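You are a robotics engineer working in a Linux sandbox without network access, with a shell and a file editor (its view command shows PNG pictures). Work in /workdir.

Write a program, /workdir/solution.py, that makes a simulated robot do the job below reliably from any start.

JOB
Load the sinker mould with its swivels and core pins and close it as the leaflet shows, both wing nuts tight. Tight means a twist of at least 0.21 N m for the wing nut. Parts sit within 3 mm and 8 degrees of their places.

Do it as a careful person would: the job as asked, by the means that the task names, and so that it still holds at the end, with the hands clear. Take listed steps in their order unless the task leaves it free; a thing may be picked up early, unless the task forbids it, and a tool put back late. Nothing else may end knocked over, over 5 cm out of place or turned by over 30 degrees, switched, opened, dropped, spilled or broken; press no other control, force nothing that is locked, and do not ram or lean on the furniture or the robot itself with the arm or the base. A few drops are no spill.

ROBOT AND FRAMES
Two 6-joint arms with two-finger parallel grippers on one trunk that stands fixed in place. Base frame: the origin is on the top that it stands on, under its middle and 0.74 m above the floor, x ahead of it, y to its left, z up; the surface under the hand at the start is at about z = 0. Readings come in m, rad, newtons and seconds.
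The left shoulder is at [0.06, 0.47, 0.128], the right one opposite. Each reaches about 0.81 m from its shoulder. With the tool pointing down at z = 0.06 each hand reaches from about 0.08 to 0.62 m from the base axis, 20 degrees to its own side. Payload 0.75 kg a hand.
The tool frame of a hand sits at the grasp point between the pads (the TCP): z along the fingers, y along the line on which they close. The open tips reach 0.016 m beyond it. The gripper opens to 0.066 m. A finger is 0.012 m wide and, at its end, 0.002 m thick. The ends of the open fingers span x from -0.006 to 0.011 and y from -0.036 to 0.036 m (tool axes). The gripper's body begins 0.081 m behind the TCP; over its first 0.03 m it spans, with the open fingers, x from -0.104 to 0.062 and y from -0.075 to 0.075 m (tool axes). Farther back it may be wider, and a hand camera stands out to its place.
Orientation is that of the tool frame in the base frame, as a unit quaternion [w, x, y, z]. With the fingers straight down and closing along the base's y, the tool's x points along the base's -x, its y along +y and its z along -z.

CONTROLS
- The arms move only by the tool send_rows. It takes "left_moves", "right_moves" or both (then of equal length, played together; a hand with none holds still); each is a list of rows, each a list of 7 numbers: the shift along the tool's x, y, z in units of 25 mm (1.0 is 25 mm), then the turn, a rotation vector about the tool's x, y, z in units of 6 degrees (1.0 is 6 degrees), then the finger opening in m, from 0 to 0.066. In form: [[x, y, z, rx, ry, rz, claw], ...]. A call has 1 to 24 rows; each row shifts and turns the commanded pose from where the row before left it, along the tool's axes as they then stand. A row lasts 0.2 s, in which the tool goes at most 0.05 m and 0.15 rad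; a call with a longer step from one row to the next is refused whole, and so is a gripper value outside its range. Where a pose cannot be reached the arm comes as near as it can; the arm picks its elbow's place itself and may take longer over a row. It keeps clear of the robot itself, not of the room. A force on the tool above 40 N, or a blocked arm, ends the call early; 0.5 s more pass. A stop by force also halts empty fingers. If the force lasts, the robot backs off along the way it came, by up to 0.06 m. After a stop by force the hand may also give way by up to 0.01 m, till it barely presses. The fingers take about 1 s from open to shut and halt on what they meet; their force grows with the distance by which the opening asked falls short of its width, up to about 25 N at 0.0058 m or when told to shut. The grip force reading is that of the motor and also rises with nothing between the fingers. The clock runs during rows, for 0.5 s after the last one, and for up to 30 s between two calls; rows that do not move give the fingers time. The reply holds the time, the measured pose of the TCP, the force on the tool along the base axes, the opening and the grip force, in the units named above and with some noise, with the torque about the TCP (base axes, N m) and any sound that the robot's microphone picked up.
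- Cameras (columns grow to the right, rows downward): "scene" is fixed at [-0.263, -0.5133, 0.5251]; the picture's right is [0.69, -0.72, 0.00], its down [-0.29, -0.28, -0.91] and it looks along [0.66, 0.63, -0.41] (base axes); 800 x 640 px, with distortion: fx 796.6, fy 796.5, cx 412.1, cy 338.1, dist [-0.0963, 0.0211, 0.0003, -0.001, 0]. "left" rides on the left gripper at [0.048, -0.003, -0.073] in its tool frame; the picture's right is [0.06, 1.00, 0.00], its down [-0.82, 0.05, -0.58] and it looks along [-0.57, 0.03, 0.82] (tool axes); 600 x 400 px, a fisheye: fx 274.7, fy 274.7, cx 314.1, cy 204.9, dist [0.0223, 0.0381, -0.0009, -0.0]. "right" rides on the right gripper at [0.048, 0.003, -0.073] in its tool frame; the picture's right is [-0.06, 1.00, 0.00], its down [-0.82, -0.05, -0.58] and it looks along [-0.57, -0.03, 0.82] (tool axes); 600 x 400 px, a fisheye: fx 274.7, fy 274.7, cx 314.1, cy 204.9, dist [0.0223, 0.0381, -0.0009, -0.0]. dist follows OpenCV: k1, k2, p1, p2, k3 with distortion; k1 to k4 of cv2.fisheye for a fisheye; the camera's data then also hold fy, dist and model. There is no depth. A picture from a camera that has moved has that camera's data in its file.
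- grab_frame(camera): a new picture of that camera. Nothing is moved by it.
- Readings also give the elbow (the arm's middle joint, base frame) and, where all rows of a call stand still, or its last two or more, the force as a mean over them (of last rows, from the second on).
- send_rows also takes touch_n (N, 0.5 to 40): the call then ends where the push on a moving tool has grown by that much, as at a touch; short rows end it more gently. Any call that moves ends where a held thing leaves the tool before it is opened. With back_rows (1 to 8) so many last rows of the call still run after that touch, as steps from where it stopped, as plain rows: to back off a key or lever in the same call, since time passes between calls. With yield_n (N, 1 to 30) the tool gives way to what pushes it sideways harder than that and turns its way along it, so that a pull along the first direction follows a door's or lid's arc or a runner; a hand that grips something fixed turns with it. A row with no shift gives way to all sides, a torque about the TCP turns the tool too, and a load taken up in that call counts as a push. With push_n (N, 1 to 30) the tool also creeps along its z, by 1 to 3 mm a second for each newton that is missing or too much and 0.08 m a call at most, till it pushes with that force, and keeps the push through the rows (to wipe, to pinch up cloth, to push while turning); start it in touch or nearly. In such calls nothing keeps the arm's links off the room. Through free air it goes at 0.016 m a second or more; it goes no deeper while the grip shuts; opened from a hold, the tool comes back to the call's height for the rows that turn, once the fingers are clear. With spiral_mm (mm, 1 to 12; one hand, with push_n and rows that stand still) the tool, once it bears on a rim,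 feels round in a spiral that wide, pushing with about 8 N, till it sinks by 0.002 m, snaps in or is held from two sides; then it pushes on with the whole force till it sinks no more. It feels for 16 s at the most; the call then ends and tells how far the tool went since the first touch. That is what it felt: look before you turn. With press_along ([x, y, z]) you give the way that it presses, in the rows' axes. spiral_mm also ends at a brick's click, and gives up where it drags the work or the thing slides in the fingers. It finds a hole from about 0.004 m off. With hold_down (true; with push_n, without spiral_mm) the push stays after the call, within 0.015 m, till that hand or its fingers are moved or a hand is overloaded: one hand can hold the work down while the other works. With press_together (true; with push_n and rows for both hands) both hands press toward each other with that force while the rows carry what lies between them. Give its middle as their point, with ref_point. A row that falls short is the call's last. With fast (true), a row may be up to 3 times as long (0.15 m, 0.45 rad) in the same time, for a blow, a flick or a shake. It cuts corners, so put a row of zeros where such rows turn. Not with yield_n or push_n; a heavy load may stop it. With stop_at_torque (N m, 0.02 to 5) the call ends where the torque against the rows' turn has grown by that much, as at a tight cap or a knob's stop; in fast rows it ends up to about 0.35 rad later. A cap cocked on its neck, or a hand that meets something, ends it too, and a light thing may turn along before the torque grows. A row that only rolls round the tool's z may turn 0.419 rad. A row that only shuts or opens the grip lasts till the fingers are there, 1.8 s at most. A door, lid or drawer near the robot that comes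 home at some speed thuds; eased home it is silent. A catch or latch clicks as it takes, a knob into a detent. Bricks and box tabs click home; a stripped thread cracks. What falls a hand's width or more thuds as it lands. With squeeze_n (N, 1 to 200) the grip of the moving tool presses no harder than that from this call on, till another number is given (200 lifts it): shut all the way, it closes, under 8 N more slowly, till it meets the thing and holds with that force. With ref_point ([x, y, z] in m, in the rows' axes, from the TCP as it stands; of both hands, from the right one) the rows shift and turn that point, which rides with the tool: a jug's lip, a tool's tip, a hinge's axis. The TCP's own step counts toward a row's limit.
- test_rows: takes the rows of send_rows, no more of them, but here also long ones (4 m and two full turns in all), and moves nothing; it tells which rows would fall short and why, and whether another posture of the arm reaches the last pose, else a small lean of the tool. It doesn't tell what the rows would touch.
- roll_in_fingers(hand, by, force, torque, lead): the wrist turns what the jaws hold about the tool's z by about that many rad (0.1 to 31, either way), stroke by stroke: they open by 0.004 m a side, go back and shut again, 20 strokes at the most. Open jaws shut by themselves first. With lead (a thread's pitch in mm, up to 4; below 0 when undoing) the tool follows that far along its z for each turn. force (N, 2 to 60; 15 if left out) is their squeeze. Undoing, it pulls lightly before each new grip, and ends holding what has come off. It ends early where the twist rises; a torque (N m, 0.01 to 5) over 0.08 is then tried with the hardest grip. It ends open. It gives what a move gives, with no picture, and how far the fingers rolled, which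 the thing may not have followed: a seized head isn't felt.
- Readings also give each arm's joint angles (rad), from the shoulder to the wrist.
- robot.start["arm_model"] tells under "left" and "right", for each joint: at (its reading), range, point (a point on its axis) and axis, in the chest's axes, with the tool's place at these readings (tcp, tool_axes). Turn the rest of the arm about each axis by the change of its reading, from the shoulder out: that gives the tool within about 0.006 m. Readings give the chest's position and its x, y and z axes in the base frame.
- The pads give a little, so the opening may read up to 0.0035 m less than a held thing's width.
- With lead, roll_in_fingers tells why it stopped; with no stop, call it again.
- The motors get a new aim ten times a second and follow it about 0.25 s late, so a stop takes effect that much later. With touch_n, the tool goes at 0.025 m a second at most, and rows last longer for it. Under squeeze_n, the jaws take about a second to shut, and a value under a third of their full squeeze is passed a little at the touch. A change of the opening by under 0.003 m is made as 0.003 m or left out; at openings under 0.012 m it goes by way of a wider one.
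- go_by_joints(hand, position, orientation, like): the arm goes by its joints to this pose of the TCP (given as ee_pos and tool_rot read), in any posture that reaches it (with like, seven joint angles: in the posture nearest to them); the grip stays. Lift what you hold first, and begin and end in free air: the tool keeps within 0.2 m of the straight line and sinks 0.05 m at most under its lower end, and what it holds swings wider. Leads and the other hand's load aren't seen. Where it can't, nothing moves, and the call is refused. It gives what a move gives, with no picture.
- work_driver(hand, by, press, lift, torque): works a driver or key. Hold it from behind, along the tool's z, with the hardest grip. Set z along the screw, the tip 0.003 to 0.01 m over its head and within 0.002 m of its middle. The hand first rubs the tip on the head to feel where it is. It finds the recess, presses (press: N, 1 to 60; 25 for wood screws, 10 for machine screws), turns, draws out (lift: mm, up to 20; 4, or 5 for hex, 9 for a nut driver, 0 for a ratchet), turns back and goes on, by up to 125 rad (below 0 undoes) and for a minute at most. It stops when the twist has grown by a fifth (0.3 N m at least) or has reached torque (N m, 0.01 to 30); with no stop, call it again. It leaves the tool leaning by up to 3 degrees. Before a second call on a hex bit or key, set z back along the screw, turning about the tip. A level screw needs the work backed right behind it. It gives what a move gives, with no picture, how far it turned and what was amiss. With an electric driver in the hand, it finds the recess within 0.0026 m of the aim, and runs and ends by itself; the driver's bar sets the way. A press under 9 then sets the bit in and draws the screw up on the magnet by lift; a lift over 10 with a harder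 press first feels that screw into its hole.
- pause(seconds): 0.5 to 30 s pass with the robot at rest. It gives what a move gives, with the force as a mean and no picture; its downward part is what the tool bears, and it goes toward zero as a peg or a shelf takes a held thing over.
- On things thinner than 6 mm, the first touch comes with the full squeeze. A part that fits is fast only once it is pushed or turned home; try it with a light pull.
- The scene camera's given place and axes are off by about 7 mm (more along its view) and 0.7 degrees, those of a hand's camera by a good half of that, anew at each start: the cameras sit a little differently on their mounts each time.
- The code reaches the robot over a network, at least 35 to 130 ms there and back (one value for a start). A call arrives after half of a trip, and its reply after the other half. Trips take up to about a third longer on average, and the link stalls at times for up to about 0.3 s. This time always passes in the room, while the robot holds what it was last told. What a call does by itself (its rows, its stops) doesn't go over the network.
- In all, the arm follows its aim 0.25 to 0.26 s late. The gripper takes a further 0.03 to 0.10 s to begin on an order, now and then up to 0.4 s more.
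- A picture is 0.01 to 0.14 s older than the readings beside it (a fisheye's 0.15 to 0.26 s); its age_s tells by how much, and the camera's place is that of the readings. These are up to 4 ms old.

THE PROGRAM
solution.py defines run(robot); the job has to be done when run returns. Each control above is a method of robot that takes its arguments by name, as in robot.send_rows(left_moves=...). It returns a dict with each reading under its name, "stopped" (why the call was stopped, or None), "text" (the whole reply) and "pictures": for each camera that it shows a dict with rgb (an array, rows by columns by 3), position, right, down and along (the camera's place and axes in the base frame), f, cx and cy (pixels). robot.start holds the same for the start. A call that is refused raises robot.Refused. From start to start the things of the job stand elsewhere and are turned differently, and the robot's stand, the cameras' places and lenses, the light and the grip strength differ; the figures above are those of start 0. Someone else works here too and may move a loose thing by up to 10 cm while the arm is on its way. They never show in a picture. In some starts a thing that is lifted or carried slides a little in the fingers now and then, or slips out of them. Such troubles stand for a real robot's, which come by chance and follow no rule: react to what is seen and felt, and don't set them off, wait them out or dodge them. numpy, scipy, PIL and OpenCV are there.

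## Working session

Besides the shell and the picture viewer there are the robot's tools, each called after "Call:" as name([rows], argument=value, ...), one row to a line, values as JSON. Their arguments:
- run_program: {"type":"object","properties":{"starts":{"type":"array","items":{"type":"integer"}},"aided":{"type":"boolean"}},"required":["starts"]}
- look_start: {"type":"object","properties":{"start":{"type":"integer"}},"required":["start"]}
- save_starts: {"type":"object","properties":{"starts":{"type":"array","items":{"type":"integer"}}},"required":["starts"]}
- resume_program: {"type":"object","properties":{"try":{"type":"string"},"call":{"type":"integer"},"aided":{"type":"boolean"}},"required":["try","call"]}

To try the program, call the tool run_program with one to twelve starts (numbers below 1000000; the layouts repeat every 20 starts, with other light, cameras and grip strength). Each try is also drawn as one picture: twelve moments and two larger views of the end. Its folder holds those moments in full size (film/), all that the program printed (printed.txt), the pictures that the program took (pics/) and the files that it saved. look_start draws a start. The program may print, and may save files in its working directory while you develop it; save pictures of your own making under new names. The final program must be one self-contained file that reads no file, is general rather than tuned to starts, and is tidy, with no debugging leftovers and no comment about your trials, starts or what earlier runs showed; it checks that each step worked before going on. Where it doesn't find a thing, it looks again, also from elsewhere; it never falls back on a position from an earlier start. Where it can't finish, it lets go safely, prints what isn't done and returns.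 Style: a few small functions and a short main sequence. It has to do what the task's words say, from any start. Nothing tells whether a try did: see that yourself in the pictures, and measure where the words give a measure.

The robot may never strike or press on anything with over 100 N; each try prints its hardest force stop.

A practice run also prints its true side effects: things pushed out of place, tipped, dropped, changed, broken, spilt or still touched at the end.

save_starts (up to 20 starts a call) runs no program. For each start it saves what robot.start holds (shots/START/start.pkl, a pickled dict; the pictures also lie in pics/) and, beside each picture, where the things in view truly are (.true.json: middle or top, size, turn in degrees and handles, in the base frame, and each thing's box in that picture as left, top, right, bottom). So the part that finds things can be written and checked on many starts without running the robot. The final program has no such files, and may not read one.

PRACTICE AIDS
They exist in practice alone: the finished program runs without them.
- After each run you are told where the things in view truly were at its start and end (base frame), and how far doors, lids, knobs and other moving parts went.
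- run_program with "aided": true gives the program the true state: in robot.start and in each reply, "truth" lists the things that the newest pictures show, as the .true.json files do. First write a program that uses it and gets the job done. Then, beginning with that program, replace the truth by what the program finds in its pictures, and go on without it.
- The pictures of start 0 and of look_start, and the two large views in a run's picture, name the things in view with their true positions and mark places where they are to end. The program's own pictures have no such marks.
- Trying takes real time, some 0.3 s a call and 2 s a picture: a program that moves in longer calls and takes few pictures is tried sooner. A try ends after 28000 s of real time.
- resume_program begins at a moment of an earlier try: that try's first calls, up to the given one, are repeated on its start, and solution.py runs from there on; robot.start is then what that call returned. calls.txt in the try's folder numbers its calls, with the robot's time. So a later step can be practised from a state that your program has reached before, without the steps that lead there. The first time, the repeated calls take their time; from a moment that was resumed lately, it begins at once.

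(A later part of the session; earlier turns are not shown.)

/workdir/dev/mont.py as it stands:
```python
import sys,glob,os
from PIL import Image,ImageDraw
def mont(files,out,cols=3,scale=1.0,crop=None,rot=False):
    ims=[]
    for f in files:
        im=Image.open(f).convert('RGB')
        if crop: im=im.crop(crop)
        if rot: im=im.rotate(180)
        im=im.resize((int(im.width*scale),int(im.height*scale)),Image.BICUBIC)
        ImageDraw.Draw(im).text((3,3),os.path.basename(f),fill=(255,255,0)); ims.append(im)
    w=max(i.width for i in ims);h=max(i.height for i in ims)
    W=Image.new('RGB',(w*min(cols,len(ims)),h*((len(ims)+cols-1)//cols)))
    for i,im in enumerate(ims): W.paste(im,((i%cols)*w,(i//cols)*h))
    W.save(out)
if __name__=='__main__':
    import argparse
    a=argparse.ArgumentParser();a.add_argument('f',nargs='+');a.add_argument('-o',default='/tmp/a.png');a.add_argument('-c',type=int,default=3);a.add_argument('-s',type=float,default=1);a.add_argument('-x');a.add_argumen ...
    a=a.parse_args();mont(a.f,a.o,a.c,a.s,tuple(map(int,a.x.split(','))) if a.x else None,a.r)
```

Call:
run_program(starts=[292,286,241,244,249,256])

```text
start 292: the program ran to its end; ended at 1705 s after 1052 calls; force stops 0; side effects: none; picture: runs/049_start292/film.png
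truly, at the start (base frame, m): locating dowel middle [0.445, 0.34, 0.035], turned -90.0 degrees; locating dowel middle [0.445, 0.3, 0.035], turned -90.0 degrees; barrel swivel middle [0.275, 0.265, 0.03], turned -90.0 degrees; barrel swivel middle [0.275, 0.22, 0.03], turned -90.0 degrees; barrel swivel middle [0.275, 0.175, 0.03], turned -90.0 degrees; core pin middle [0.289, -0.155, 0.031], turned -90.0 degrees; core pin middle [0.289, -0.2, 0.031], turned -90.0 degrees; core pin middle [0.289, -0.245, 0.031], turned -90.0 degrees; upper mould half middle [0.37, 0.265, 0.047], turned -90.0 degrees; sprue plate middle [0.455, -0.245, 0.03], turned -90.0 degrees; spacer collar middle [0.352, -0.149, 0.023], turned -117.0 degrees; spacer collar middle [0.415, -0.147, 0.023], turned -13.0 degrees; wing nut middle [0.519, -0.31, 0.009], turned -64.0 degrees; wing nut middle [0.333, -0.334, 0.023], turned -76.0 degrees; lower mould half middle [0.393, 0.01, 0.049], turned -90.0 degrees; mould project board middle [0.36, 0.01, 0.017], turned -90.0 degrees
truly, at the end (base frame, m): locating dowel middle [0.428, 0.108, 0.038], turned -77.0 degrees; locating dowel middle [0.427, -0.088, 0.038], turned 166.0 degrees; barrel swivel middle [0.372, 0.08, 0.037], turned -90.0 degrees; barrel swivel middle [0.372, 0.052, 0.037], turned -90.0 degrees; barrel swivel middle [0.372, 0.024, 0.037], turned -91.0 degrees; core pin middle [0.396, -0.004, 0.036], turned -90.0 degrees; core pin middle [0.396, -0.031, 0.036], turned -90.0 degrees; core pin middle [0.396, -0.059, 0.036], turned -90.0 degrees; upper mould half middle [0.41, 0.01, 0.059], turned -90.0 degrees; sprue plate middle [0.403, 0.011, 0.056], turned -90.0 degrees; spacer collar middle [0.403, -0.087, 0.064],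 turned 22.0 degrees; spacer collar middle [0.403, 0.108, 0.064], turned -22.0 degrees; wing nut middle [0.403, 0.108, 0.077], turned -33.0 degrees; wing nut middle [0.403, -0.088, 0.077], turned 154.0 degrees; blue fishing t-shirt middle [0.405, -0.509, 0.035], its own corners (two of the hem, then the upper outer ends) [[0.41, -0.428, 0.002], [0.428, -0.504, 0.001], [0.307, -0.525, 0.001], [0.478, -0.448, 0.003]], the middle of its top edge [0.352, -0.601, 0.002], 17% lying open
Trying again: the collar is not where it was.
Trying again: the wing nut is not where it was.
The mould is loaded and closed, and both wing nuts are tight.

start 286: the program ran to its end; ended at 1929 s after 1214 calls; force stops 0; side effects: none; picture: runs/049_start286/film.png
truly, at the start (base frame, m): locating dowel middle [0.445, 0.34, 0.035], turned -90.0 degrees; locating dowel middle [0.445, 0.3, 0.035], turned -90.0 degrees; barrel swivel middle [0.275, 0.265, 0.03], turned -90.0 degrees; barrel swivel middle [0.275, 0.22, 0.03], turned -90.0 degrees; barrel swivel middle [0.275, 0.175, 0.03], turned -90.0 degrees; core pin middle [0.289, -0.155, 0.031], turned -90.0 degrees; core pin middle [0.289, -0.2, 0.031], turned -90.0 degrees; core pin middle [0.289, -0.245, 0.031], turned -90.0 degrees; upper mould half middle [0.37, 0.265, 0.047], turned -90.0 degrees; sprue plate middle [0.455, -0.245, 0.03], turned -90.0 degrees; spacer collar middle [0.316, 0.001, 0.023], turned 21.0 degrees; spacer collar middle [0.506, 0.036, 0.023], turned 89.0 degrees; wing nut middle [0.425, -0.385, 0.01], turned 44.0 degrees; wing nut middle [0.325, -0.296, 0.023], turned 148.0 degrees; lower mould half middle [0.393, 0.01, 0.049], turned -90.0 degrees; mould project board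 middle [0.36, 0.01, 0.017], turned -90.0 degrees
truly, at the end (base frame, m): locating dowel middle [0.428, 0.108, 0.038], turned -78.0 degrees; locating dowel middle [0.427, -0.088, 0.038], turned 148.0 degrees; barrel swivel middle [0.374, 0.08, 0.037], turned -91.0 degrees; barrel swivel middle [0.372, 0.053, 0.037], turned -90.0 degrees; barrel swivel middle [0.373, 0.024, 0.037], turned -91.0 degrees; core pin middle [0.397, -0.004, 0.036], turned -90.0 degrees; core pin middle [0.395, -0.032, 0.036], turned -90.0 degrees; core pin middle [0.397, -0.06, 0.036], turned -91.0 degrees; upper mould half middle [0.411, 0.01, 0.059], turned -91.0 degrees; sprue plate middle [0.402, 0.01, 0.056], turned -91.0 degrees; spacer collar middle [0.404, 0.109, 0.064], turned 20.0 degrees; spacer collar middle [0.402, -0.087, 0.064], turned 105.0 degrees; wing nut middle [0.403, 0.108, 0.077], turned 145.0 degrees; wing nut middle [0.402, -0.088, 0.077], turned 151.0 degrees; blue fishing t-shirt middle [0.405, -0.509, 0.035], its own corners (two of the hem, then the upper outer ends) [[0.41, -0.428, 0.002], [0.428, -0.504, 0.001], [0.307, -0.525, 0.001], [0.478, -0.448, 0.003]], the middle of its top edge [0.353, -0.601, 0.002], 17% lying open
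The mould is loaded and closed, and both wing nuts are tight.

start 241: the program ran to its end; ended at 1743 s after 1087 calls; force stops 0; side effects: none; picture: runs/049_start241/film.png
truly, at the start (base frame, m): locating dowel middle [0.445, 0.34, 0.035], turned -90.0 degrees; locating dowel middle [0.445, 0.3, 0.035], turned -90.0 degrees; barrel swivel middle [0.275, 0.265, 0.03], turned -90.0 degrees; barrel swivel middle [0.275, 0.22, 0.03], turned -90.0 degrees; barrel swivel middle [0.275, 0.175, 0.03], turned -90.0 degrees; core pin middle [0.289, -0.155, 0.031], turned -90.0 degrees; core pin middle [0.289, -0.2, 0.031], turned -90.0 degrees; core pin middle [0.289, -0.245, 0.031], turned -90.0 degrees; upper mould half middle [0.37, 0.265, 0.047], turned -90.0 degrees; sprue plate middle [0.455, -0.245, 0.03], turned -90.0 degrees; spacer collar middle [0.391, -0.178, 0.023], turned -46.0 degrees; spacer collar middle [0.486, -0.098, 0.023], turned 16.0 degrees; wing nut middle [0.409, -0.347, 0.023], turned 171.0 degrees; wing nut middle [0.326, -0.355, 0.023], turned -125.0 degrees; lower mould half middle [0.393, 0.01, 0.049], turned -90.0 degrees; mould project board middle [0.36, 0.01, 0.017], turned -90.0 degrees
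truly, at the end (base frame, m): locating dowel middle [0.428, 0.108, 0.038], turned -91.0 degrees; locating dowel middle [0.427, -0.088, 0.038], turned 149.0 degrees; barrel swivel middle [0.373, 0.081, 0.037], turned -91.0 degrees; barrel swivel middle [0.373, 0.052, 0.037], turned -91.0 degrees; barrel swivel middle [0.372, 0.025, 0.037], turned -90.0 degrees; core pin middle [0.397, -0.003, 0.036], turned -90.0 degrees; core pin middle [0.396, -0.032, 0.036], turned -91.0 degrees; core pin middle [0.397, -0.059, 0.036], turned -90.0 degrees; upper mould half middle [0.41, 0.011, 0.059], turned -90.0 degrees; sprue plate middle [0.403, 0.011, 0.056], turned -91.0 degrees; spacer collar middle [0.403, 0.109, 0.064], turned -24.0 degrees; spacer collar middle [0.402, -0.087, 0.064], turned 18.0 degrees; wing nut middle [0.402, -0.088, 0.077], turned 154.0 degrees; wing nut middle [0.403, 0.108, 0.077], turned -27.0 degrees; blue fishing t-shirt middle [0.405, -0.509, 0.035], its own corners (two of the hem, then the upper outer ends) [[0.41, -0.428, 0.002], [0.428, -0.504, 0.001], [0.307, -0.525, 0.001], [0.478, -0.448, 0.003]], the middle of its top edge [0.352, -0.601, 0.002], 17% lying open
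Trying again: a wing nut does not run down its stud.
The mould is loaded and closed, and both wing nuts are tight.

start 244: the program ran to its end; ended at 1858 s after 1229 calls; force stops 0; side effects: none; picture: runs/049_start244/film.png
truly, at the start (base frame, m): locating dowel middle [0.445, 0.34, 0.035], turned -90.0 degrees; locating dowel middle [0.445, 0.3, 0.035], turned -90.0 degrees; barrel swivel middle [0.275, 0.265, 0.03], turned -90.0 degrees; barrel swivel middle [0.275, 0.22, 0.03], turned -90.0 degrees; barrel swivel middle [0.275, 0.175, 0.03], turned -90.0 degrees; core pin middle [0.289, -0.155, 0.031], turned -90.0 degrees; core pin middle [0.289, -0.2, 0.031], turned -90.0 degrees; core pin middle [0.289, -0.245, 0.031], turned -90.0 degrees; upper mould half middle [0.37, 0.265, 0.047], turned -90.0 degrees; sprue plate middle [0.455, -0.245, 0.03], turned -90.0 degrees; spacer collar middle [0.504, -0.063, 0.023], turned -117.0 degrees; spacer collar middle [0.493, -0.206, 0.023], turned 160.0 degrees; wing nut middle [0.499, -0.323, 0.023], turned -167.0 degrees; wing nut middle [0.326, -0.295, 0.023], turned 51.0 degrees; lower mould half middle [0.393, 0.01, 0.049], turned -90.0 degrees; mould project board middle [0.36, 0.01, 0.017], turned -90.0 degrees
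truly, at the end (base frame, m): locating dowel middle [0.428, 0.108, 0.038], turned -103.0 degrees; locating dowel middle [0.428, -0.088, 0.038], turned 126.0 degrees; barrel swivel middle [0.372, 0.08, 0.037], turned -90.0 degrees; barrel swivel middle [0.373, 0.052, 0.037], turned -89.0 degrees; barrel swivel middle [0.372, 0.024, 0.037], turned -90.0 degrees; core pin middle [0.397, -0.004, 0.036], turned -90.0 degrees; core pin middle [0.397, -0.031, 0.036], turned -90.0 degrees; core pin middle [0.397, -0.06, 0.036], turned -89.0 degrees; upper mould half middle [0.411, 0.01, 0.059], turned -90.0 degrees; sprue plate middle [0.403, 0.011, 0.056], turned -90.0 degrees; spacer collar middle [0.403, 0.109, 0.064], turned -95.0 degrees; spacer collar middle [0.402, -0.087, 0.064], turned 155.0 degrees; wing nut middle [0.403, -0.087, 0.077], turned 156.0 degrees; wing nut middle [0.403, 0.109, 0.077], turned -32.0 degrees; blue fishing t-shirt middle [0.405, -0.509, 0.035], its own corners (two of the hem, then the upper outer ends) [[0.41, -0.428, 0.002], [0.428, -0.504, 0.001], [0.307, -0.525, 0.001], [0.478, -0.448, 0.003]], the middle of its top edge [0.352, -0.601, 0.002], 17% lying open
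Trying again: the right arm was stopped.
Trying again: a wing nut does not run down its stud.
The mould is loaded and closed, and both wing nuts are tight.

start 249: the program ran to its end; ended at 1767 s after 1155 calls; force stops 0; side effects: none; picture: runs/049_start249/film.png
truly, at the start (base frame, m): locating dowel middle [0.445, 0.34, 0.035], turned -90.0 degrees; locating dowel middle [0.445, 0.3, 0.035], turned -90.0 degrees; barrel swivel middle [0.275, 0.265, 0.03], turned -90.0 degrees; barrel swivel middle [0.275, 0.22, 0.03], turned -90.0 degrees; barrel swivel middle [0.275, 0.175, 0.03], turned -90.0 degrees; core pin middle [0.289, -0.155, 0.031], turned -90.0 degrees; core pin middle [0.289, -0.2, 0.031], turned -90.0 degrees; core pin middle [0.289, -0.245, 0.031], turned -90.0 degrees; upper mould half middle [0.37, 0.265, 0.047], turned -90.0 degrees; sprue plate middle [0.455, -0.245, 0.03], turned -90.0 degrees; spacer collar middle [0.318, -0.042, 0.023], turned -145.0 degrees; spacer collar middle [0.466, 0.022, 0.023], turned 0.0 degrees; wing nut middle [0.3, -0.304, 0.023], turned 15.0 degrees; wing nut middle [0.337, -0.347, 0.023], turned 99.0 degrees; lower mould half middle [0.393, 0.01, 0.049], turned -90.0 degrees; mould project board middle [0.36, 0.01, 0.017], turned -90.0 degrees
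truly, at the end (base frame, m): locating dowel middle [0.428, 0.108, 0.038], turned -34.0 degrees; locating dowel middle [0.426, -0.088, 0.038], turned 170.0 degrees; barrel swivel middle [0.373, 0.08, 0.037], turned -91.0 degrees; barrel swivel middle [0.372, 0.053, 0.037], turned -91.0 degrees; barrel swivel middle [0.372, 0.024, 0.037], turned -91.0 degrees; core pin middle [0.395, -0.004, 0.036], turned -91.0 degrees; core pin middle [0.395, -0.032, 0.036], turned -91.0 degrees; core pin middle [0.396, -0.06, 0.036], turned -91.0 degrees; upper mould half middle [0.41, 0.011, 0.059], turned -91.0 degrees; sprue plate middle [0.402, 0.01, 0.056], turned -91.0 degrees; spacer collar middle [0.402, -0.088, 0.064], turned -163.0 degrees; spacer collar middle [0.403, 0.109, 0.064], turned -108.0 degrees; wing nut middle [0.403, 0.108, 0.077], turned -25.0 degrees; wing nut middle [0.401, -0.088, 0.077], turned 153.0 degrees; blue fishing t-shirt middle [0.405, -0.509, 0.035], its own corners (two of the hem, then the upper outer ends) [[0.41, -0.428, 0.002], [0.428, -0.504, 0.001], [0.307, -0.525, 0.001], [0.478, -0.448, 0.003]], the middle of its top edge [0.353, -0.601, 0.002], 17% lying open
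Trying again: the collar is not where it was.
Trying again: a wing nut does not run down its stud.
The mould is loaded and closed, and both wing nuts are tight.

start 256: the program ran to its end; ended at 1868 s after 1211 calls; force stops 0; side effects: none; picture: runs/049_start256/film.png
truly, at the start (base frame, m): locating dowel middle [0.445, 0.34, 0.035], turned -90.0 degrees; locating dowel middle [0.445, 0.3, 0.035], turned -90.0 degrees; barrel swivel middle [0.275, 0.265, 0.03], turned -90.0 degrees; barrel swivel middle [0.275, 0.22, 0.03], turned -90.0 degrees; barrel swivel middle [0.275, 0.175, 0.03], turned -90.0 degrees; core pin middle [0.289, -0.155, 0.031], turned -90.0 degrees; core pin middle [0.289, -0.2, 0.031], turned -90.0 degrees; core pin middle [0.289, -0.245, 0.031], turned -90.0 degrees; upper mould half middle [0.37, 0.265, 0.047], turned -90.0 degrees; sprue plate middle [0.455, -0.245, 0.03], turned -90.0 degrees; spacer collar middle [0.469, -0.098, 0.023], turned 106.0 degrees; spacer collar middle [0.471, -0.025, 0.023], turned -26.0 degrees; wing nut middle [0.414, -0.342, 0.023], turned -60.0 degrees; wing nut middle [0.498, -0.331, 0.023], turned -66.0 degrees; lower mould half middle [0.393, 0.01, 0.049], turned -90.0 degrees; mould project board middle [0.36, 0.01, 0.017], turned -90.0 degrees
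truly, at the end (base frame, m): locating dowel middle [0.428, 0.109, 0.038], turned -79.0 degrees; locating dowel middle [0.428, -0.087, 0.038], turned 124.0 degrees; barrel swivel middle [0.373, 0.08, 0.037], turned -90.0 degrees; barrel swivel middle [0.373, 0.053, 0.037], turned -91.0 degrees; barrel swivel middle [0.372, 0.024, 0.037], turned -90.0 degrees; core pin middle [0.397, -0.003, 0.036], turned -90.0 degrees; core pin middle [0.396, -0.031, 0.036], turned -90.0 degrees; core pin middle [0.397, -0.059, 0.036], turned -90.0 degrees; upper mould half middle [0.411, 0.01, 0.059], turned -90.0 degrees; sprue plate middle [0.402, 0.011, 0.056], turned -90.0 degrees; spacer collar middle [0.403, 0.109, 0.064], turned 169.0 degrees; spacer collar middle [0.403, -0.087, 0.064], turned -159.0 degrees; wing nut middle [0.403, -0.087, 0.077], turned 156.0 degrees; wing nut middle [0.403, 0.109, 0.077], turned -29.0 degrees; blue fishing t-shirt middle [0.405, -0.509, 0.035], its own corners (two of the hem, then the upper outer ends) [[0.41, -0.428, 0.002], [0.428, -0.504, 0.001], [0.307, -0.525, 0.001], [0.478, -0.448, 0.003]], the middle of its top edge [0.353, -0.601, 0.002], 17% lying open
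The mould is loaded and closed, and both wing nuts are tight.
```

```bash
cd /workdir; python3 - <<'EOF'
import glob
for s in (241,244,249):
    d='runs/049_start%d'%s
    L=[l.split() for l in open(d+'/calls.txt')]
    t=[float(l[1]) for l in L]
    g=[i for i,l in enumerate(L) if l[3]=='grab_frame']
    print(d)
    for a,b in zip(g,g[1:]):
        if t[b]-t[a]>32 and t[a]>900 and b-a>22:
            dts=[t[j]-t[j-1] for j in range(a+1,b)]
            if sum(x>4.5 for x in dts)>=1:
                print(' ',L[a][0],'%d..%d'%(t[a],t[b]),' '.join(('G' if L[j][3]=='go_by_joints' else '')+('%.0f'%(t[j]-t[j-1])) for j in range(a+1,b)))
EOF
```

```text
runs/049_start241
  753 1071..1249 1 1 1 1 1 1 1 1 1 1 2 1 1 1 1 1 1 1 1 1 1 6 1 5 1 1 1 1 5 1 1 6 1 1 1 9 1 1 6 1 1 1 9 1 1 5 1 2 7 2 5 1 2 7 2 5 2 8 2 5 1 1 7 2 5 2 8 2 5 1 1 1 2 3
  834 1259..1350 1 1 1 1 1 1 1 1 1 1 1 1 1 1 1 1 1 1 1 1 1 2 2 1 1 1 2 9 2 5 1 1 2 9 1 5 2 6 1 5 2 4 G1 1 1 1 1 1 3
  960 1476..1736 1 1 1 1 1 1 1 1 1 1 1 1 1 1 1 1 1 1 1 1 2 5 2 1 6 1 1 1 1 2 2 1 1 1 1 2 8 1 1 5 1 1 8 1 1 6 1 1 1 1 2 2 1 1 1 1 5 1 1 5 1 1 1 2 6 1 2 5 1 7 1 1 1 5 1 8 1 5 1 1 1 2 2 1 1 1 2 2 1 1 1 1 1 2 9 1 1 5 1 1 2 8 1 5 1 9 1 5 1 8 1 5 1 2 7 G1 1 1 1 1 1 1 3
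runs/049_start244
  864 1178..1442 2 2 1 1 1 1 1 1 1 1 1 1 1 1 1 1 1 4 1 5 1 1 1 1 2 5 1 1 5 1 1 1 6 1 1 6 1 2 7 1 1 5 1 1 1 2 2 1 1 1 1 1 7 1 5 1 1 7 1 5 1 1 7 1 5 2 7 1 5 1 1 1 2 2 1 1 1 2 2 1 1 1 1 1 1 1 7 1 5 1 1 2 7 1 5 1 6 1 5 2 6 1 5 1 1 1 2 2 1 1 1 1 2 2 1 1 1 1 1 1 1 6 G1 1 1 1 1 1 1 3
  1075 1569..1751 1 1 1 1 1 1 1 1 1 2 1 1 1 1 1 1 1 1 1 5 2 G1 1 1 1 1 5 1 1 1 1 2 2 1 1 1 1 1 1 9 1 5 1 1 1 1 1 7 1 2 5 1 1 2 7 1 1 5 1 2 7 1 5 1 1 1 2 2 1 1 1 1 1 1 2 7 1 5 1 1 2 5 2 5 2 9 1 5 1 2 2 3
  1174 1761..1851 1 1 1 1 1 1 1 1 1 1 1 1 1 1 1 1 1 1 1 1 2 2 1 1 1 1 1 1 8 1 5 1 1 7 1 5 2 7 1 5 1 1 7 G1 1 1 1 1 1 2 3
runs/049_start249
  816 1120..1364 2 2 1 1 1 1 1 1 1 1 1 1 1 1 1 1 2 2 1 1 1 1 1 5 1 5 1 1 1 1 1 5 1 1 5 1 1 1 9 1 1 5 1 1 1 8 1 1 5 1 1 9 1 5 1 1 7 1 5 1 7 1 5 2 7 1 5 1 1 9 1 5 1 2 9 1 5 1 1 1 2 2 1 1 1 1 1 5 1 5 1 1 7 1 5 1 1 1 6 G1 1 1 1 1 1 2
  1008 1490..1618 1 1 1 1 1 1 1 1 1 1 1 1 1 1 1 1 1 1 1 1 1 1 5 1 1 5 1 1 1 1 1 6 1 1 1 5 1 1 1 7 1 1 5 1 1 1 8 1 1 5 1 2 8 1 5 2 7 1 5 1 1 2 3
  1078 1627..1760 1 1 1 1 1 1 1 1 1 1 1 1 1 1 1 1 1 1 1 1 1 1 2 2 1 1 1 1 1 1 5 1 1 5 1 1 8 1 5 1 2 6 1 1 5 1 8 1 1 5 1 8 1 5 1 1 1 2 3 1 1 1 1 1 1 8 G1 1 1 1 1 1 2
```

Call:
run_program(starts=[260,273,268,270,275,279])

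```text
start 260: the program ran to its end; ended at 1805 s after 1156 calls; force stops 0; side effects: none; picture: runs/050_start260/film.png
truly, at the start (base frame, m): locating dowel middle [0.445, 0.44, 0.035], turned -90.0 degrees; locating dowel middle [0.445, 0.4, 0.035], turned -90.0 degrees; barrel swivel middle [0.275, 0.365, 0.03], turned -90.0 degrees; barrel swivel middle [0.275, 0.32, 0.03], turned -90.0 degrees; barrel swivel middle [0.275, 0.275, 0.03], turned -90.0 degrees; core pin middle [0.289, -0.055, 0.031], turned -90.0 degrees; core pin middle [0.289, -0.1, 0.031], turned -90.0 degrees; core pin middle [0.289, -0.145, 0.031], turned -90.0 degrees; upper mould half middle [0.37, 0.365, 0.047], turned -90.0 degrees; sprue plate middle [0.455, -0.145, 0.03], turned -90.0 degrees; spacer collar middle [0.416, -0.062, 0.023], turned 28.0 degrees; spacer collar middle [0.468, 0.18, 0.023], turned -33.0 degrees; wing nut middle [0.4, -0.227, 0.023], turned -109.0 degrees; wing nut middle [0.351, -0.23, 0.023], turned 161.0 degrees; lower mould half middle [0.393, 0.11, 0.049], turned -90.0 degrees; mould project board middle [0.36, 0.11, 0.017], turned -90.0 degrees
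truly, at the end (base frame, m): locating dowel middle [0.427, 0.012, 0.038], turned -77.0 degrees; barrel swivel middle [0.371, 0.18, 0.037], turned -90.0 degrees; barrel swivel middle [0.372, 0.152, 0.037], turned -90.0 degrees; barrel swivel middle [0.372, 0.124, 0.037], turned -90.0 degrees; core pin middle [0.397, 0.096, 0.036], turned -90.0 degrees; core pin middle [0.397, 0.068, 0.036], turned -90.0 degrees; core pin middle [0.397, 0.04, 0.036], turned -90.0 degrees; upper mould half middle [0.41, 0.11, 0.059], turned -90.0 degrees; sprue plate middle [0.403, 0.11, 0.056], turned -90.0 degrees; spacer collar middle [0.402, 0.208, 0.064], turned 164.0 degrees; spacer collar middle [0.403, 0.011, 0.064], turned -135.0 degrees; wing nut middle [0.402, 0.012, 0.077], turned -27.0 degrees; wing nut middle [0.402, 0.208, 0.077], turned -26.0 degrees; blue fishing t-shirt middle [0.405, -0.409, 0.035], its own corners (two of the hem, then the upper outer ends) [[0.41, -0.328, 0.002], [0.428, -0.404, 0.001], [0.307, -0.425, 0.001], [0.478, -0.348, 0.003]], the middle of its top edge [0.353, -0.501, 0.002], 17% lying open; lower mould half middle [0.393, 0.11, 0.049], turned -90.0 degrees; mould project board middle [0.36, 0.11, 0.017], turned -90.0 degrees
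The mould is loaded and closed, and both wing nuts are tight.

start 273: the program ran to its end; ended at 1886 s after 1268 calls; force stops 0; side effects: none; picture: runs/050_start273/film.png
truly, at the start (base frame, m): locating dowel middle [0.445, 0.24, 0.035], turned -90.0 degrees; locating dowel middle [0.445, 0.2, 0.035], turned -90.0 degrees; barrel swivel middle [0.275, 0.165, 0.03], turned -90.0 degrees; barrel swivel middle [0.275, 0.12, 0.03], turned -90.0 degrees; barrel swivel middle [0.275, 0.075, 0.03], turned -90.0 degrees; core pin middle [0.289, -0.255, 0.031], turned -90.0 degrees; core pin middle [0.289, -0.3, 0.031], turned -90.0 degrees; core pin middle [0.289, -0.345, 0.031], turned -90.0 degrees; upper mould half middle [0.37, 0.165, 0.047], turned -90.0 degrees; sprue plate middle [0.455, -0.345, 0.03], turned -90.0 degrees; spacer collar middle [0.469, -0.208, 0.023], turned -155.0 degrees; spacer collar middle [0.382, -0.24, 0.023], turned -78.0 degrees; wing nut middle [0.36, -0.406, 0.023], turned -4.0 degrees; wing nut middle [0.312, -0.397, 0.023], turned 101.0 degrees; lower mould half middle [0.393, -0.09, 0.049], turned -90.0 degrees; mould project board middle [0.36, -0.09, 0.017], turned -90.0 degrees
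truly, at the end (base frame, m): locating dowel middle [0.428, 0.008, 0.038], turned -59.0 degrees; locating dowel middle [0.428, -0.188, 0.038], turned -177.0 degrees; barrel swivel middle [0.373, -0.02, 0.037], turned -90.0 degrees; barrel swivel middle [0.373, -0.048, 0.037], turned -90.0 degrees; barrel swivel middle [0.372, -0.076, 0.037], turned -90.0 degrees; core pin middle [0.397, -0.103, 0.036], turned -90.0 degrees; core pin middle [0.397, -0.132, 0.036], turned -90.0 degrees; core pin middle [0.397, -0.16, 0.036], turned -90.0 degrees; upper mould half middle [0.411, -0.09, 0.059], turned -90.0 degrees; sprue plate middle [0.403, -0.089, 0.056], turned -90.0 degrees; spacer collar middle [0.403, -0.187, 0.064], turned -169.0 degrees; spacer collar middle [0.403, 0.008, 0.064], turned 154.0 degrees; wing nut middle [0.403, 0.009, 0.077], turned -27.0 degrees; wing nut middle [0.403, -0.187, 0.077], turned 156.0 degrees; blue fishing t-shirt middle [0.405, -0.609, 0.035], its own corners (two of the hem, then the upper outer ends) [[0.41, -0.528, 0.002], [0.428, -0.604, 0.001], [0.307, -0.625, 0.001], [0.478, -0.548, 0.003]], the middle of its top edge [0.352, -0.701, 0.002], 17% lying open; mould leaflet middle [0.628, -0.131, 0.133], turned -92.0 degrees
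Trying again: a wing nut does not run down its stud.
Trying again: a wing nut does not run down its stud.
Trying again: a wing nut does not run down its stud.
Trying again: a wing nut does not run down its stud.
The mould is loaded and closed, and both wing nuts are tight.

start 268: the program ran to its end; ended at 2418 s after 1308 calls; force stops 0; side effects: none; picture: runs/050_start268/film.png
truly, at the start (base frame, m): locating dowel middle [0.445, 0.34, 0.035], turned -90.0 degrees; locating dowel middle [0.445, 0.3, 0.035], turned -90.0 degrees; barrel swivel middle [0.275, 0.265, 0.03], turned -90.0 degrees; barrel swivel middle [0.275, 0.22, 0.03], turned -90.0 degrees; barrel swivel middle [0.275, 0.175, 0.03], turned -90.0 degrees; core pin middle [0.289, -0.155, 0.031], turned -90.0 degrees; core pin middle [0.289, -0.2, 0.031], turned -90.0 degrees; core pin middle [0.289, -0.245, 0.031], turned -90.0 degrees; upper mould half middle [0.37, 0.265, 0.047], turned -90.0 degrees; sprue plate middle [0.455, -0.245, 0.03], turned -90.0 degrees; spacer collar middle [0.388, -0.13, 0.023], turned 66.0 degrees; spacer collar middle [0.363, -0.19, 0.023], turned 50.0 degrees; wing nut middle [0.5, -0.346, 0.023], turned 111.0 degrees; wing nut middle [0.348, -0.367, 0.023], turned -11.0 degrees; lower mould half middle [0.393, 0.01, 0.049], turned -90.0 degrees; mould project board middle [0.36, 0.01, 0.017], turned -90.0 degrees
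truly, at the end (base frame, m): locating dowel middle [0.428, 0.108, 0.038], turned -101.0 degrees; locating dowel middle [0.426, -0.088, 0.038], turned 146.0 degrees; barrel swivel middle [0.373, 0.08, 0.037], turned -91.0 degrees; barrel swivel middle [0.373, 0.052, 0.037], turned -91.0 degrees; barrel swivel middle [0.372, 0.024, 0.037], turned -91.0 degrees; core pin middle [0.396, -0.004, 0.036], turned -91.0 degrees; core pin middle [0.395, -0.032, 0.036], turned -91.0 degrees; core pin middle [0.395, -0.06, 0.036], turned -91.0 degrees; upper mould half middle [0.41, 0.01, 0.059], turned -91.0 degrees; sprue plate middle [0.402, 0.009, 0.056], turned -91.0 degrees; spacer collar middle [0.401, -0.088, 0.064], turned -125.0 degrees; spacer collar middle [0.403, 0.107, 0.064], turned 75.0 degrees; wing nut middle [0.403, 0.108, 0.077], turned -24.0 degrees; wing nut middle [0.401, -0.088, 0.077], turned 152.0 degrees; blue fishing t-shirt middle [0.405, -0.509, 0.035], its own corners (two of the hem, then the upper outer ends) [[0.41, -0.428, 0.002], [0.428, -0.504, 0.001], [0.307, -0.525, 0.001], [0.478, -0.448, 0.003]], the middle of its top edge [0.353, -0.601, 0.002], 17% lying open
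Trying again: the left arm was stopped.
Trying again: the wing nut is not where it was.
The mould is loaded and closed, and both wing nuts are tight.

start 270: the program ran to its end; ended at 1829 s after 1138 calls; force stops 0; side effects: none; picture: runs/050_start270/film.png
truly, at the start (base frame, m): locating dowel middle [0.445, 0.34, 0.035], turned -90.0 degrees; locating dowel middle [0.445, 0.3, 0.035], turned -90.0 degrees; barrel swivel middle [0.275, 0.265, 0.03], turned -90.0 degrees; barrel swivel middle [0.275, 0.22, 0.03], turned -90.0 degrees; barrel swivel middle [0.275, 0.175, 0.03], turned -90.0 degrees; core pin middle [0.289, -0.155, 0.031], turned -90.0 degrees; core pin middle [0.289, -0.2, 0.031], turned -90.0 degrees; core pin middle [0.289, -0.245, 0.031], turned -90.0 degrees; upper mould half middle [0.37, 0.265, 0.047], turned -90.0 degrees; sprue plate middle [0.455, -0.245, 0.03], turned -90.0 degrees; spacer collar middle [0.495, 0.011, 0.023], turned 146.0 degrees; spacer collar middle [0.489, -0.129, 0.023], turned 90.0 degrees; wing nut middle [0.334, -0.29, 0.023], turned -99.0 degrees; wing nut middle [0.268, -0.422, 0.006], turned -78.0 degrees; lower mould half middle [0.393, 0.01, 0.049], turned -90.0 degrees; mould project board middle [0.36, 0.01, 0.017], turned -90.0 degrees
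truly, at the end (base frame, m): locating dowel middle [0.428, 0.108, 0.038], turned -66.0 degrees; locating dowel middle [0.426, -0.088, 0.038], turned 148.0 degrees; barrel swivel middle [0.373, 0.08, 0.037], turned -91.0 degrees; barrel swivel middle [0.373, 0.052, 0.037], turned -91.0 degrees; barrel swivel middle [0.372, 0.024, 0.037], turned -91.0 degrees; core pin middle [0.395, -0.004, 0.036], turned -90.0 degrees; core pin middle [0.395, -0.032, 0.036], turned -91.0 degrees; core pin middle [0.396, -0.06, 0.036], turned -91.0 degrees; upper mould half middle [0.41, 0.01, 0.059], turned -91.0 degrees; sprue plate middle [0.402, 0.01, 0.056], turned -91.0 degrees; spacer collar middle [0.4, -0.088, 0.064], turned 51.0 degrees; spacer collar middle [0.403, 0.109, 0.064], turned 101.0 degrees; wing nut middle [0.401, -0.088, 0.077], turned 152.0 degrees; wing nut middle [0.403, 0.108, 0.077], turned -27.0 degrees; blue fishing t-shirt middle [0.405, -0.509, 0.035], its own corners (two of the hem, then the upper outer ends) [[0.41, -0.428, 0.002], [0.428, -0.504, 0.001], [0.307, -0.525, 0.001], [0.478, -0.448, 0.003]], the middle of its top edge [0.352, -0.601, 0.002], 17% lying open
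The mould is loaded and closed, and both wing nuts are tight.

start 275: the program ran to its end; ended at 1921 s after 1288 calls; force stops 0; side effects: none; picture: runs/050_start275/film.png
truly, at the start (base frame, m): locating dowel middle [0.445, 0.34, 0.035], turned -90.0 degrees; barrel swivel middle [0.275, 0.265, 0.03], turned -90.0 degrees; barrel swivel middle [0.275, 0.22, 0.03], turned -90.0 degrees; barrel swivel middle [0.275, 0.175, 0.03], turned -90.0 degrees; core pin middle [0.289, -0.155, 0.031], turned -90.0 degrees; core pin middle [0.289, -0.2, 0.031], turned -90.0 degrees; core pin middle [0.289, -0.245, 0.031], turned -90.0 degrees; upper mould half middle [0.37, 0.265, 0.047], turned -90.0 degrees; sprue plate middle [0.455, -0.245, 0.03], turned -90.0 degrees; spacer collar middle [0.488, -0.089, 0.023], turned -88.0 degrees; spacer collar middle [0.496, -0.207, 0.023], turned 110.0 degrees; wing nut middle [0.408, -0.273, 0.023], turned 132.0 degrees; wing nut middle [0.31, -0.316, 0.023], turned 62.0 degrees; lower mould half middle [0.393, 0.01, 0.049], turned -90.0 degrees; mould project board middle [0.36, 0.01, 0.017], turned -90.0 degrees; mould leaflet middle [0.629, 0.028, 0.133], turned -90.0 degrees
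truly, at the end (base frame, m): locating dowel middle [0.429, 0.107, 0.038], turned -167.0 degrees; locating dowel middle [0.426, -0.088, 0.038], turned 179.0 degrees; barrel swivel middle [0.372, 0.08, 0.037], turned -90.0 degrees; barrel swivel middle [0.373, 0.052, 0.037], turned -91.0 degrees; barrel swivel middle [0.372, 0.024, 0.037], turned -92.0 degrees; core pin middle [0.396, -0.004, 0.036], turned -91.0 degrees; core pin middle [0.396, -0.032, 0.036], turned -91.0 degrees; core pin middle [0.394, -0.06, 0.036], turned -91.0 degrees; upper mould half middle [0.41, 0.01, 0.059], turned -91.0 degrees; sprue plate middle [0.402, 0.01, 0.056], turned -91.0 degrees; spacer collar middle [0.404, 0.108, 0.064], turned -73.0 degrees; spacer collar middle [0.4, -0.088, 0.064], turned 14.0 degrees; wing nut middle [0.404, 0.108, 0.077], turned -29.0 degrees; wing nut middle [0.401, -0.088, 0.077], turned 148.0 degrees; blue fishing t-shirt middle [0.405, -0.509, 0.035], its own corners (two of the hem, then the upper outer ends) [[0.41, -0.428, 0.002], [0.428, -0.504, 0.001], [0.307, -0.525, 0.001], [0.478, -0.448, 0.003]], the middle of its top edge [0.352, -0.601, 0.002], 17% lying open
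Trying again: the dowel is not where it was.
The mould is loaded and closed, and both wing nuts are tight.

start 279: the program ran to its end; ended at 2041 s after 1359 calls; force stops 0; side effects: none; picture: runs/050_start279/film.png
truly, at the start (base frame, m): locating dowel middle [0.445, 0.34, 0.035], turned -90.0 degrees; locating dowel middle [0.445, 0.3, 0.035], turned -90.0 degrees; barrel swivel middle [0.275, 0.265, 0.03], turned -90.0 degrees; barrel swivel middle [0.275, 0.22, 0.03], turned -90.0 degrees; barrel swivel middle [0.275, 0.175, 0.03], turned -90.0 degrees; core pin middle [0.289, -0.155, 0.031], turned -90.0 degrees; core pin middle [0.289, -0.2, 0.031], turned -90.0 degrees; core pin middle [0.289, -0.245, 0.031], turned -90.0 degrees; upper mould half middle [0.37, 0.265, 0.047], turned -90.0 degrees; sprue plate middle [0.455, -0.245, 0.03], turned -90.0 degrees; spacer collar middle [0.461, -0.037, 0.023], turned -85.0 degrees; spacer collar middle [0.492, -0.176, 0.023], turned -153.0 degrees; wing nut middle [0.305, -0.322, 0.023], turned 83.0 degrees; wing nut middle [0.526, -0.278, 0.006], turned 127.0 degrees; lower mould half middle [0.393, 0.01, 0.049], turned -90.0 degrees; mould project board middle [0.36, 0.01, 0.017], turned -90.0 degrees
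truly, at the end (base frame, m): locating dowel middle [0.429, 0.107, 0.038], turned -79.0 degrees; locating dowel middle [0.426, -0.089, 0.038], turned 176.0 degrees; barrel swivel middle [0.374, 0.08, 0.037], turned -91.0 degrees; barrel swivel middle [0.373, 0.052, 0.037], turned -90.0 degrees; barrel swivel middle [0.373, 0.024, 0.037], turned -91.0 degrees; core pin middle [0.396, -0.004, 0.036], turned -91.0 degrees; core pin middle [0.395, -0.032, 0.036], turned -91.0 degrees; core pin middle [0.395, -0.06, 0.036], turned -91.0 degrees; upper mould half middle [0.41, 0.009, 0.059], turned -91.0 degrees; sprue plate middle [0.403, 0.01, 0.056], turned -91.0 degrees; spacer collar middle [0.404, 0.109, 0.064], turned 21.0 degrees; spacer collar middle [0.401, -0.088, 0.064], turned -168.0 degrees; wing nut middle [0.403, 0.108, 0.077], turned -24.0 degrees; wing nut middle [0.401, -0.088, 0.077], turned -26.0 degrees; blue fishing t-shirt middle [0.405, -0.509, 0.035], its own corners (two of the hem, then the upper outer ends) [[0.41, -0.428, 0.002], [0.428, -0.504, 0.001], [0.307, -0.525, 0.001], [0.478, -0.448, 0.003]], the middle of its top edge [0.352, -0.601, 0.002], 17% lying open
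The mould is loaded and closed, and both wing nuts are tight.
```

```bash
cd /workdir; python3 - <<'EOF'
import glob
for d in ('050_start268','049_start244','050_start275','049_start292','049_start249','050_start273'):
    L=[l.split() for l in open('runs/'+d+'/calls.txt')]
    print(d,[(l[0],l[1]) for l in L if l[3]=='go_by_joints'])
EOF
python3 dev/mont.py $(ls runs/050_start260/pics/*.png | awk -F'pics/' '{split($2,a,"_"); if (a[1]+0>=120 && a[1]+0<=215) print}' | head -20) -r -c 5 -s 0.48 -o /tmp/a.png
```

```text
050_start268 [('1', '0.8'), ('11', '22.4'), ('576', '855.4'), ('1134', '2059.6'), ('1297', '2403.5')]
049_start244 [('1', '0.8'), ('11', '21.6'), ('590', '795.8'), ('987', '1434.2'), ('1097', '1596.0'), ('1218', '1843.7')]
050_start275 [('1', '0.8'), ('11', '22.6'), ('1084', '1548.8'), ('1279', '1908.7')]
049_start292 [('1', '0.8'), ('11', '21.3'), ('852', '1324.7'), ('1041', '1690.5')]
049_start249 [('1', '0.8'), ('11', '21.4'), ('916', '1357.8'), ('1145', '1753.3')]
050_start273 [('1', '0.8'), ('11', '15.5'), ('932', '1372.2'), ('1257', '1872.7')]
```

View /tmp/a.png

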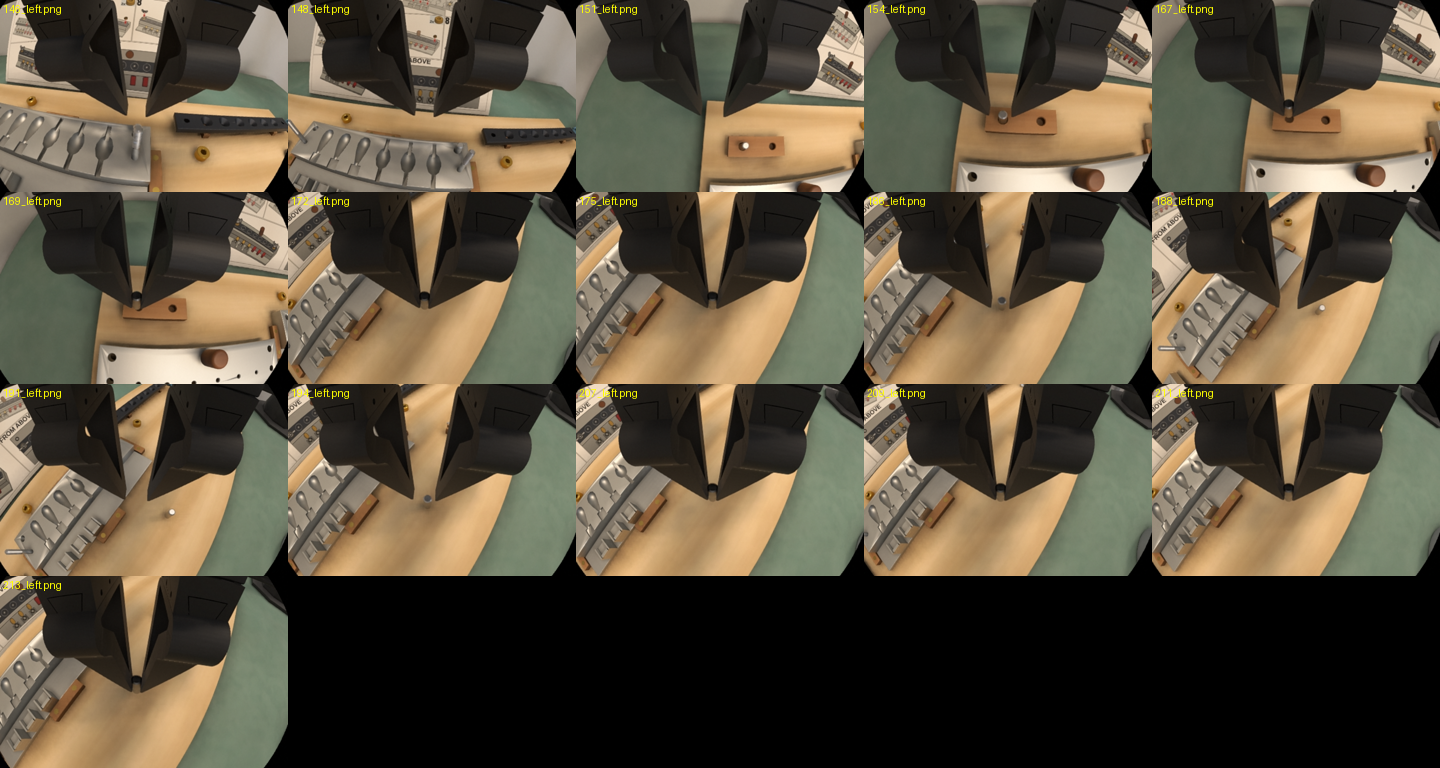

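View /workdir/runs/050_start268/film.png

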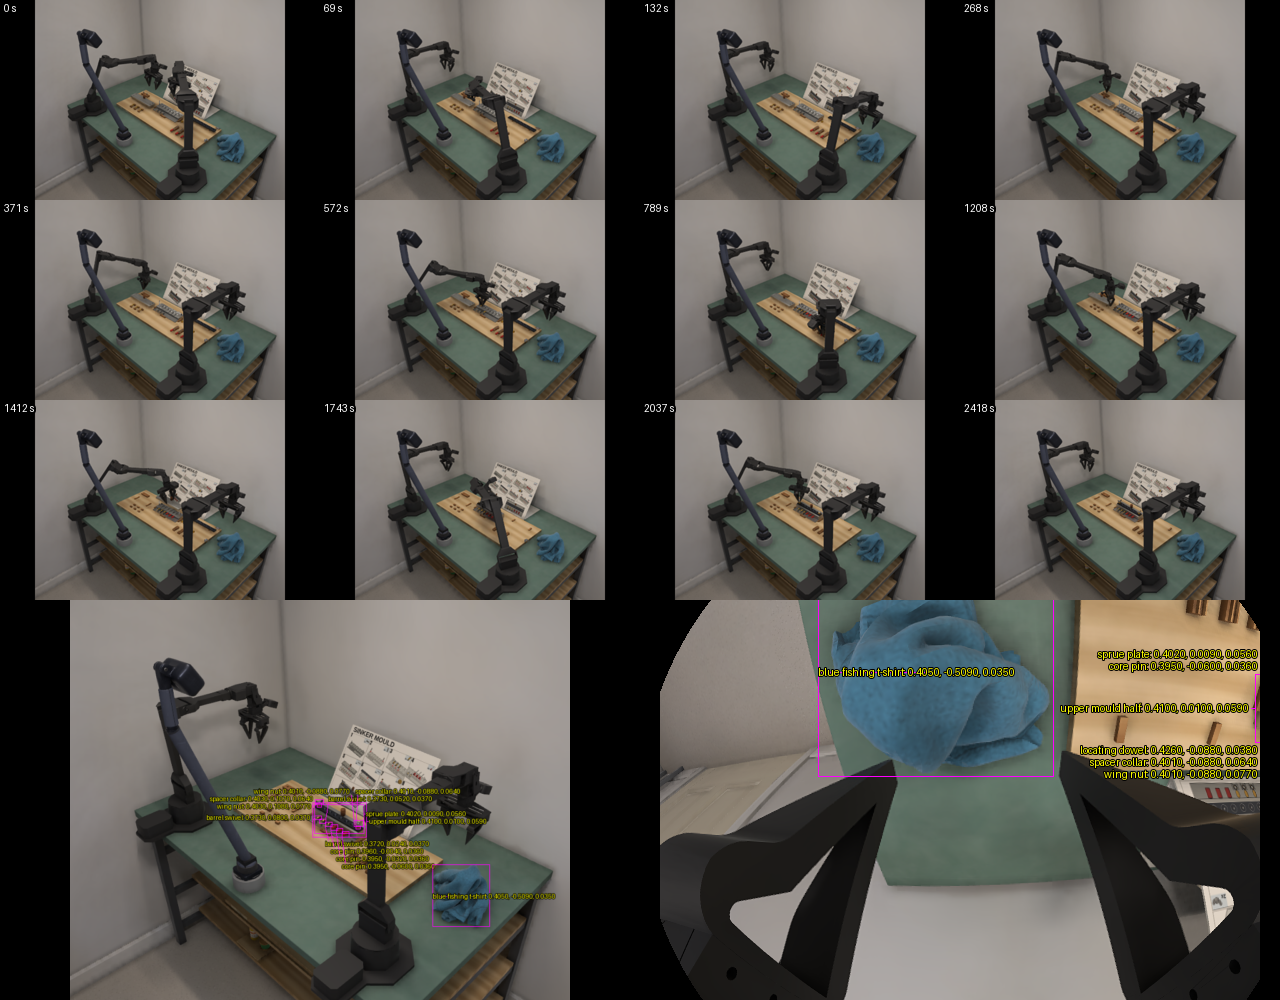

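```bash
cd /workdir; sel(){ ls runs/$1/pics/*.png | awk -F'pics/' -v lo=$2 -v hi=$3 '{split($2,a,"_"); if (a[1]+0>=lo && a[1]+0<=hi) print a[1]+0, $0}' | sort -n | cut -d' ' -f2; }; python3 dev/mont.py $(sel 050_start260 214 300 | head -12) -r -c 4 -s 0.58 -o /tmp/a.png; python3 dev/mont.py $(sel 050_start268 585 760 | head -30) -r -c 6 -s 0.4 -o /tmp/b.png; awk '$1>=570 && $1<=640 {printf "%s:%d%s ", $1, $2, ($4=="grab_frame"?"p":"")}' runs/050_start268/calls.txt
```

```text
570:846 571:847 572:850 573:852 574:852p 575:854 576:855 577:856 578:858 579:863 580:863p 581:865 582:865p 583:867 584:867p 585:869 586:870p 587:878 588:878p 589:879 590:879p 591:911 592:911p 593:913 594:913p 595:924 596:924p 597:926 598:926p 599:938 600:938p 601:940 602:940p 603:972 604:972p 605:973 606:974p 607:1005 608:1005p 609:1007 610:1007p 611:1039 612:1039p 613:1042 614:1042p 615:1074 616:1074p 617:1076 618:1076p 619:1107 620:1107p 621:1109 622:1109p 623:1142 624:1142p 625:1144 626:1144p 627:1175 628:1175p 629:1177 630:1177p 631:1207 632:1207p 633:1209 634:1209p 635:1242 636:1246 637:1247p 638:1251 639:1251p 640:1253 
```

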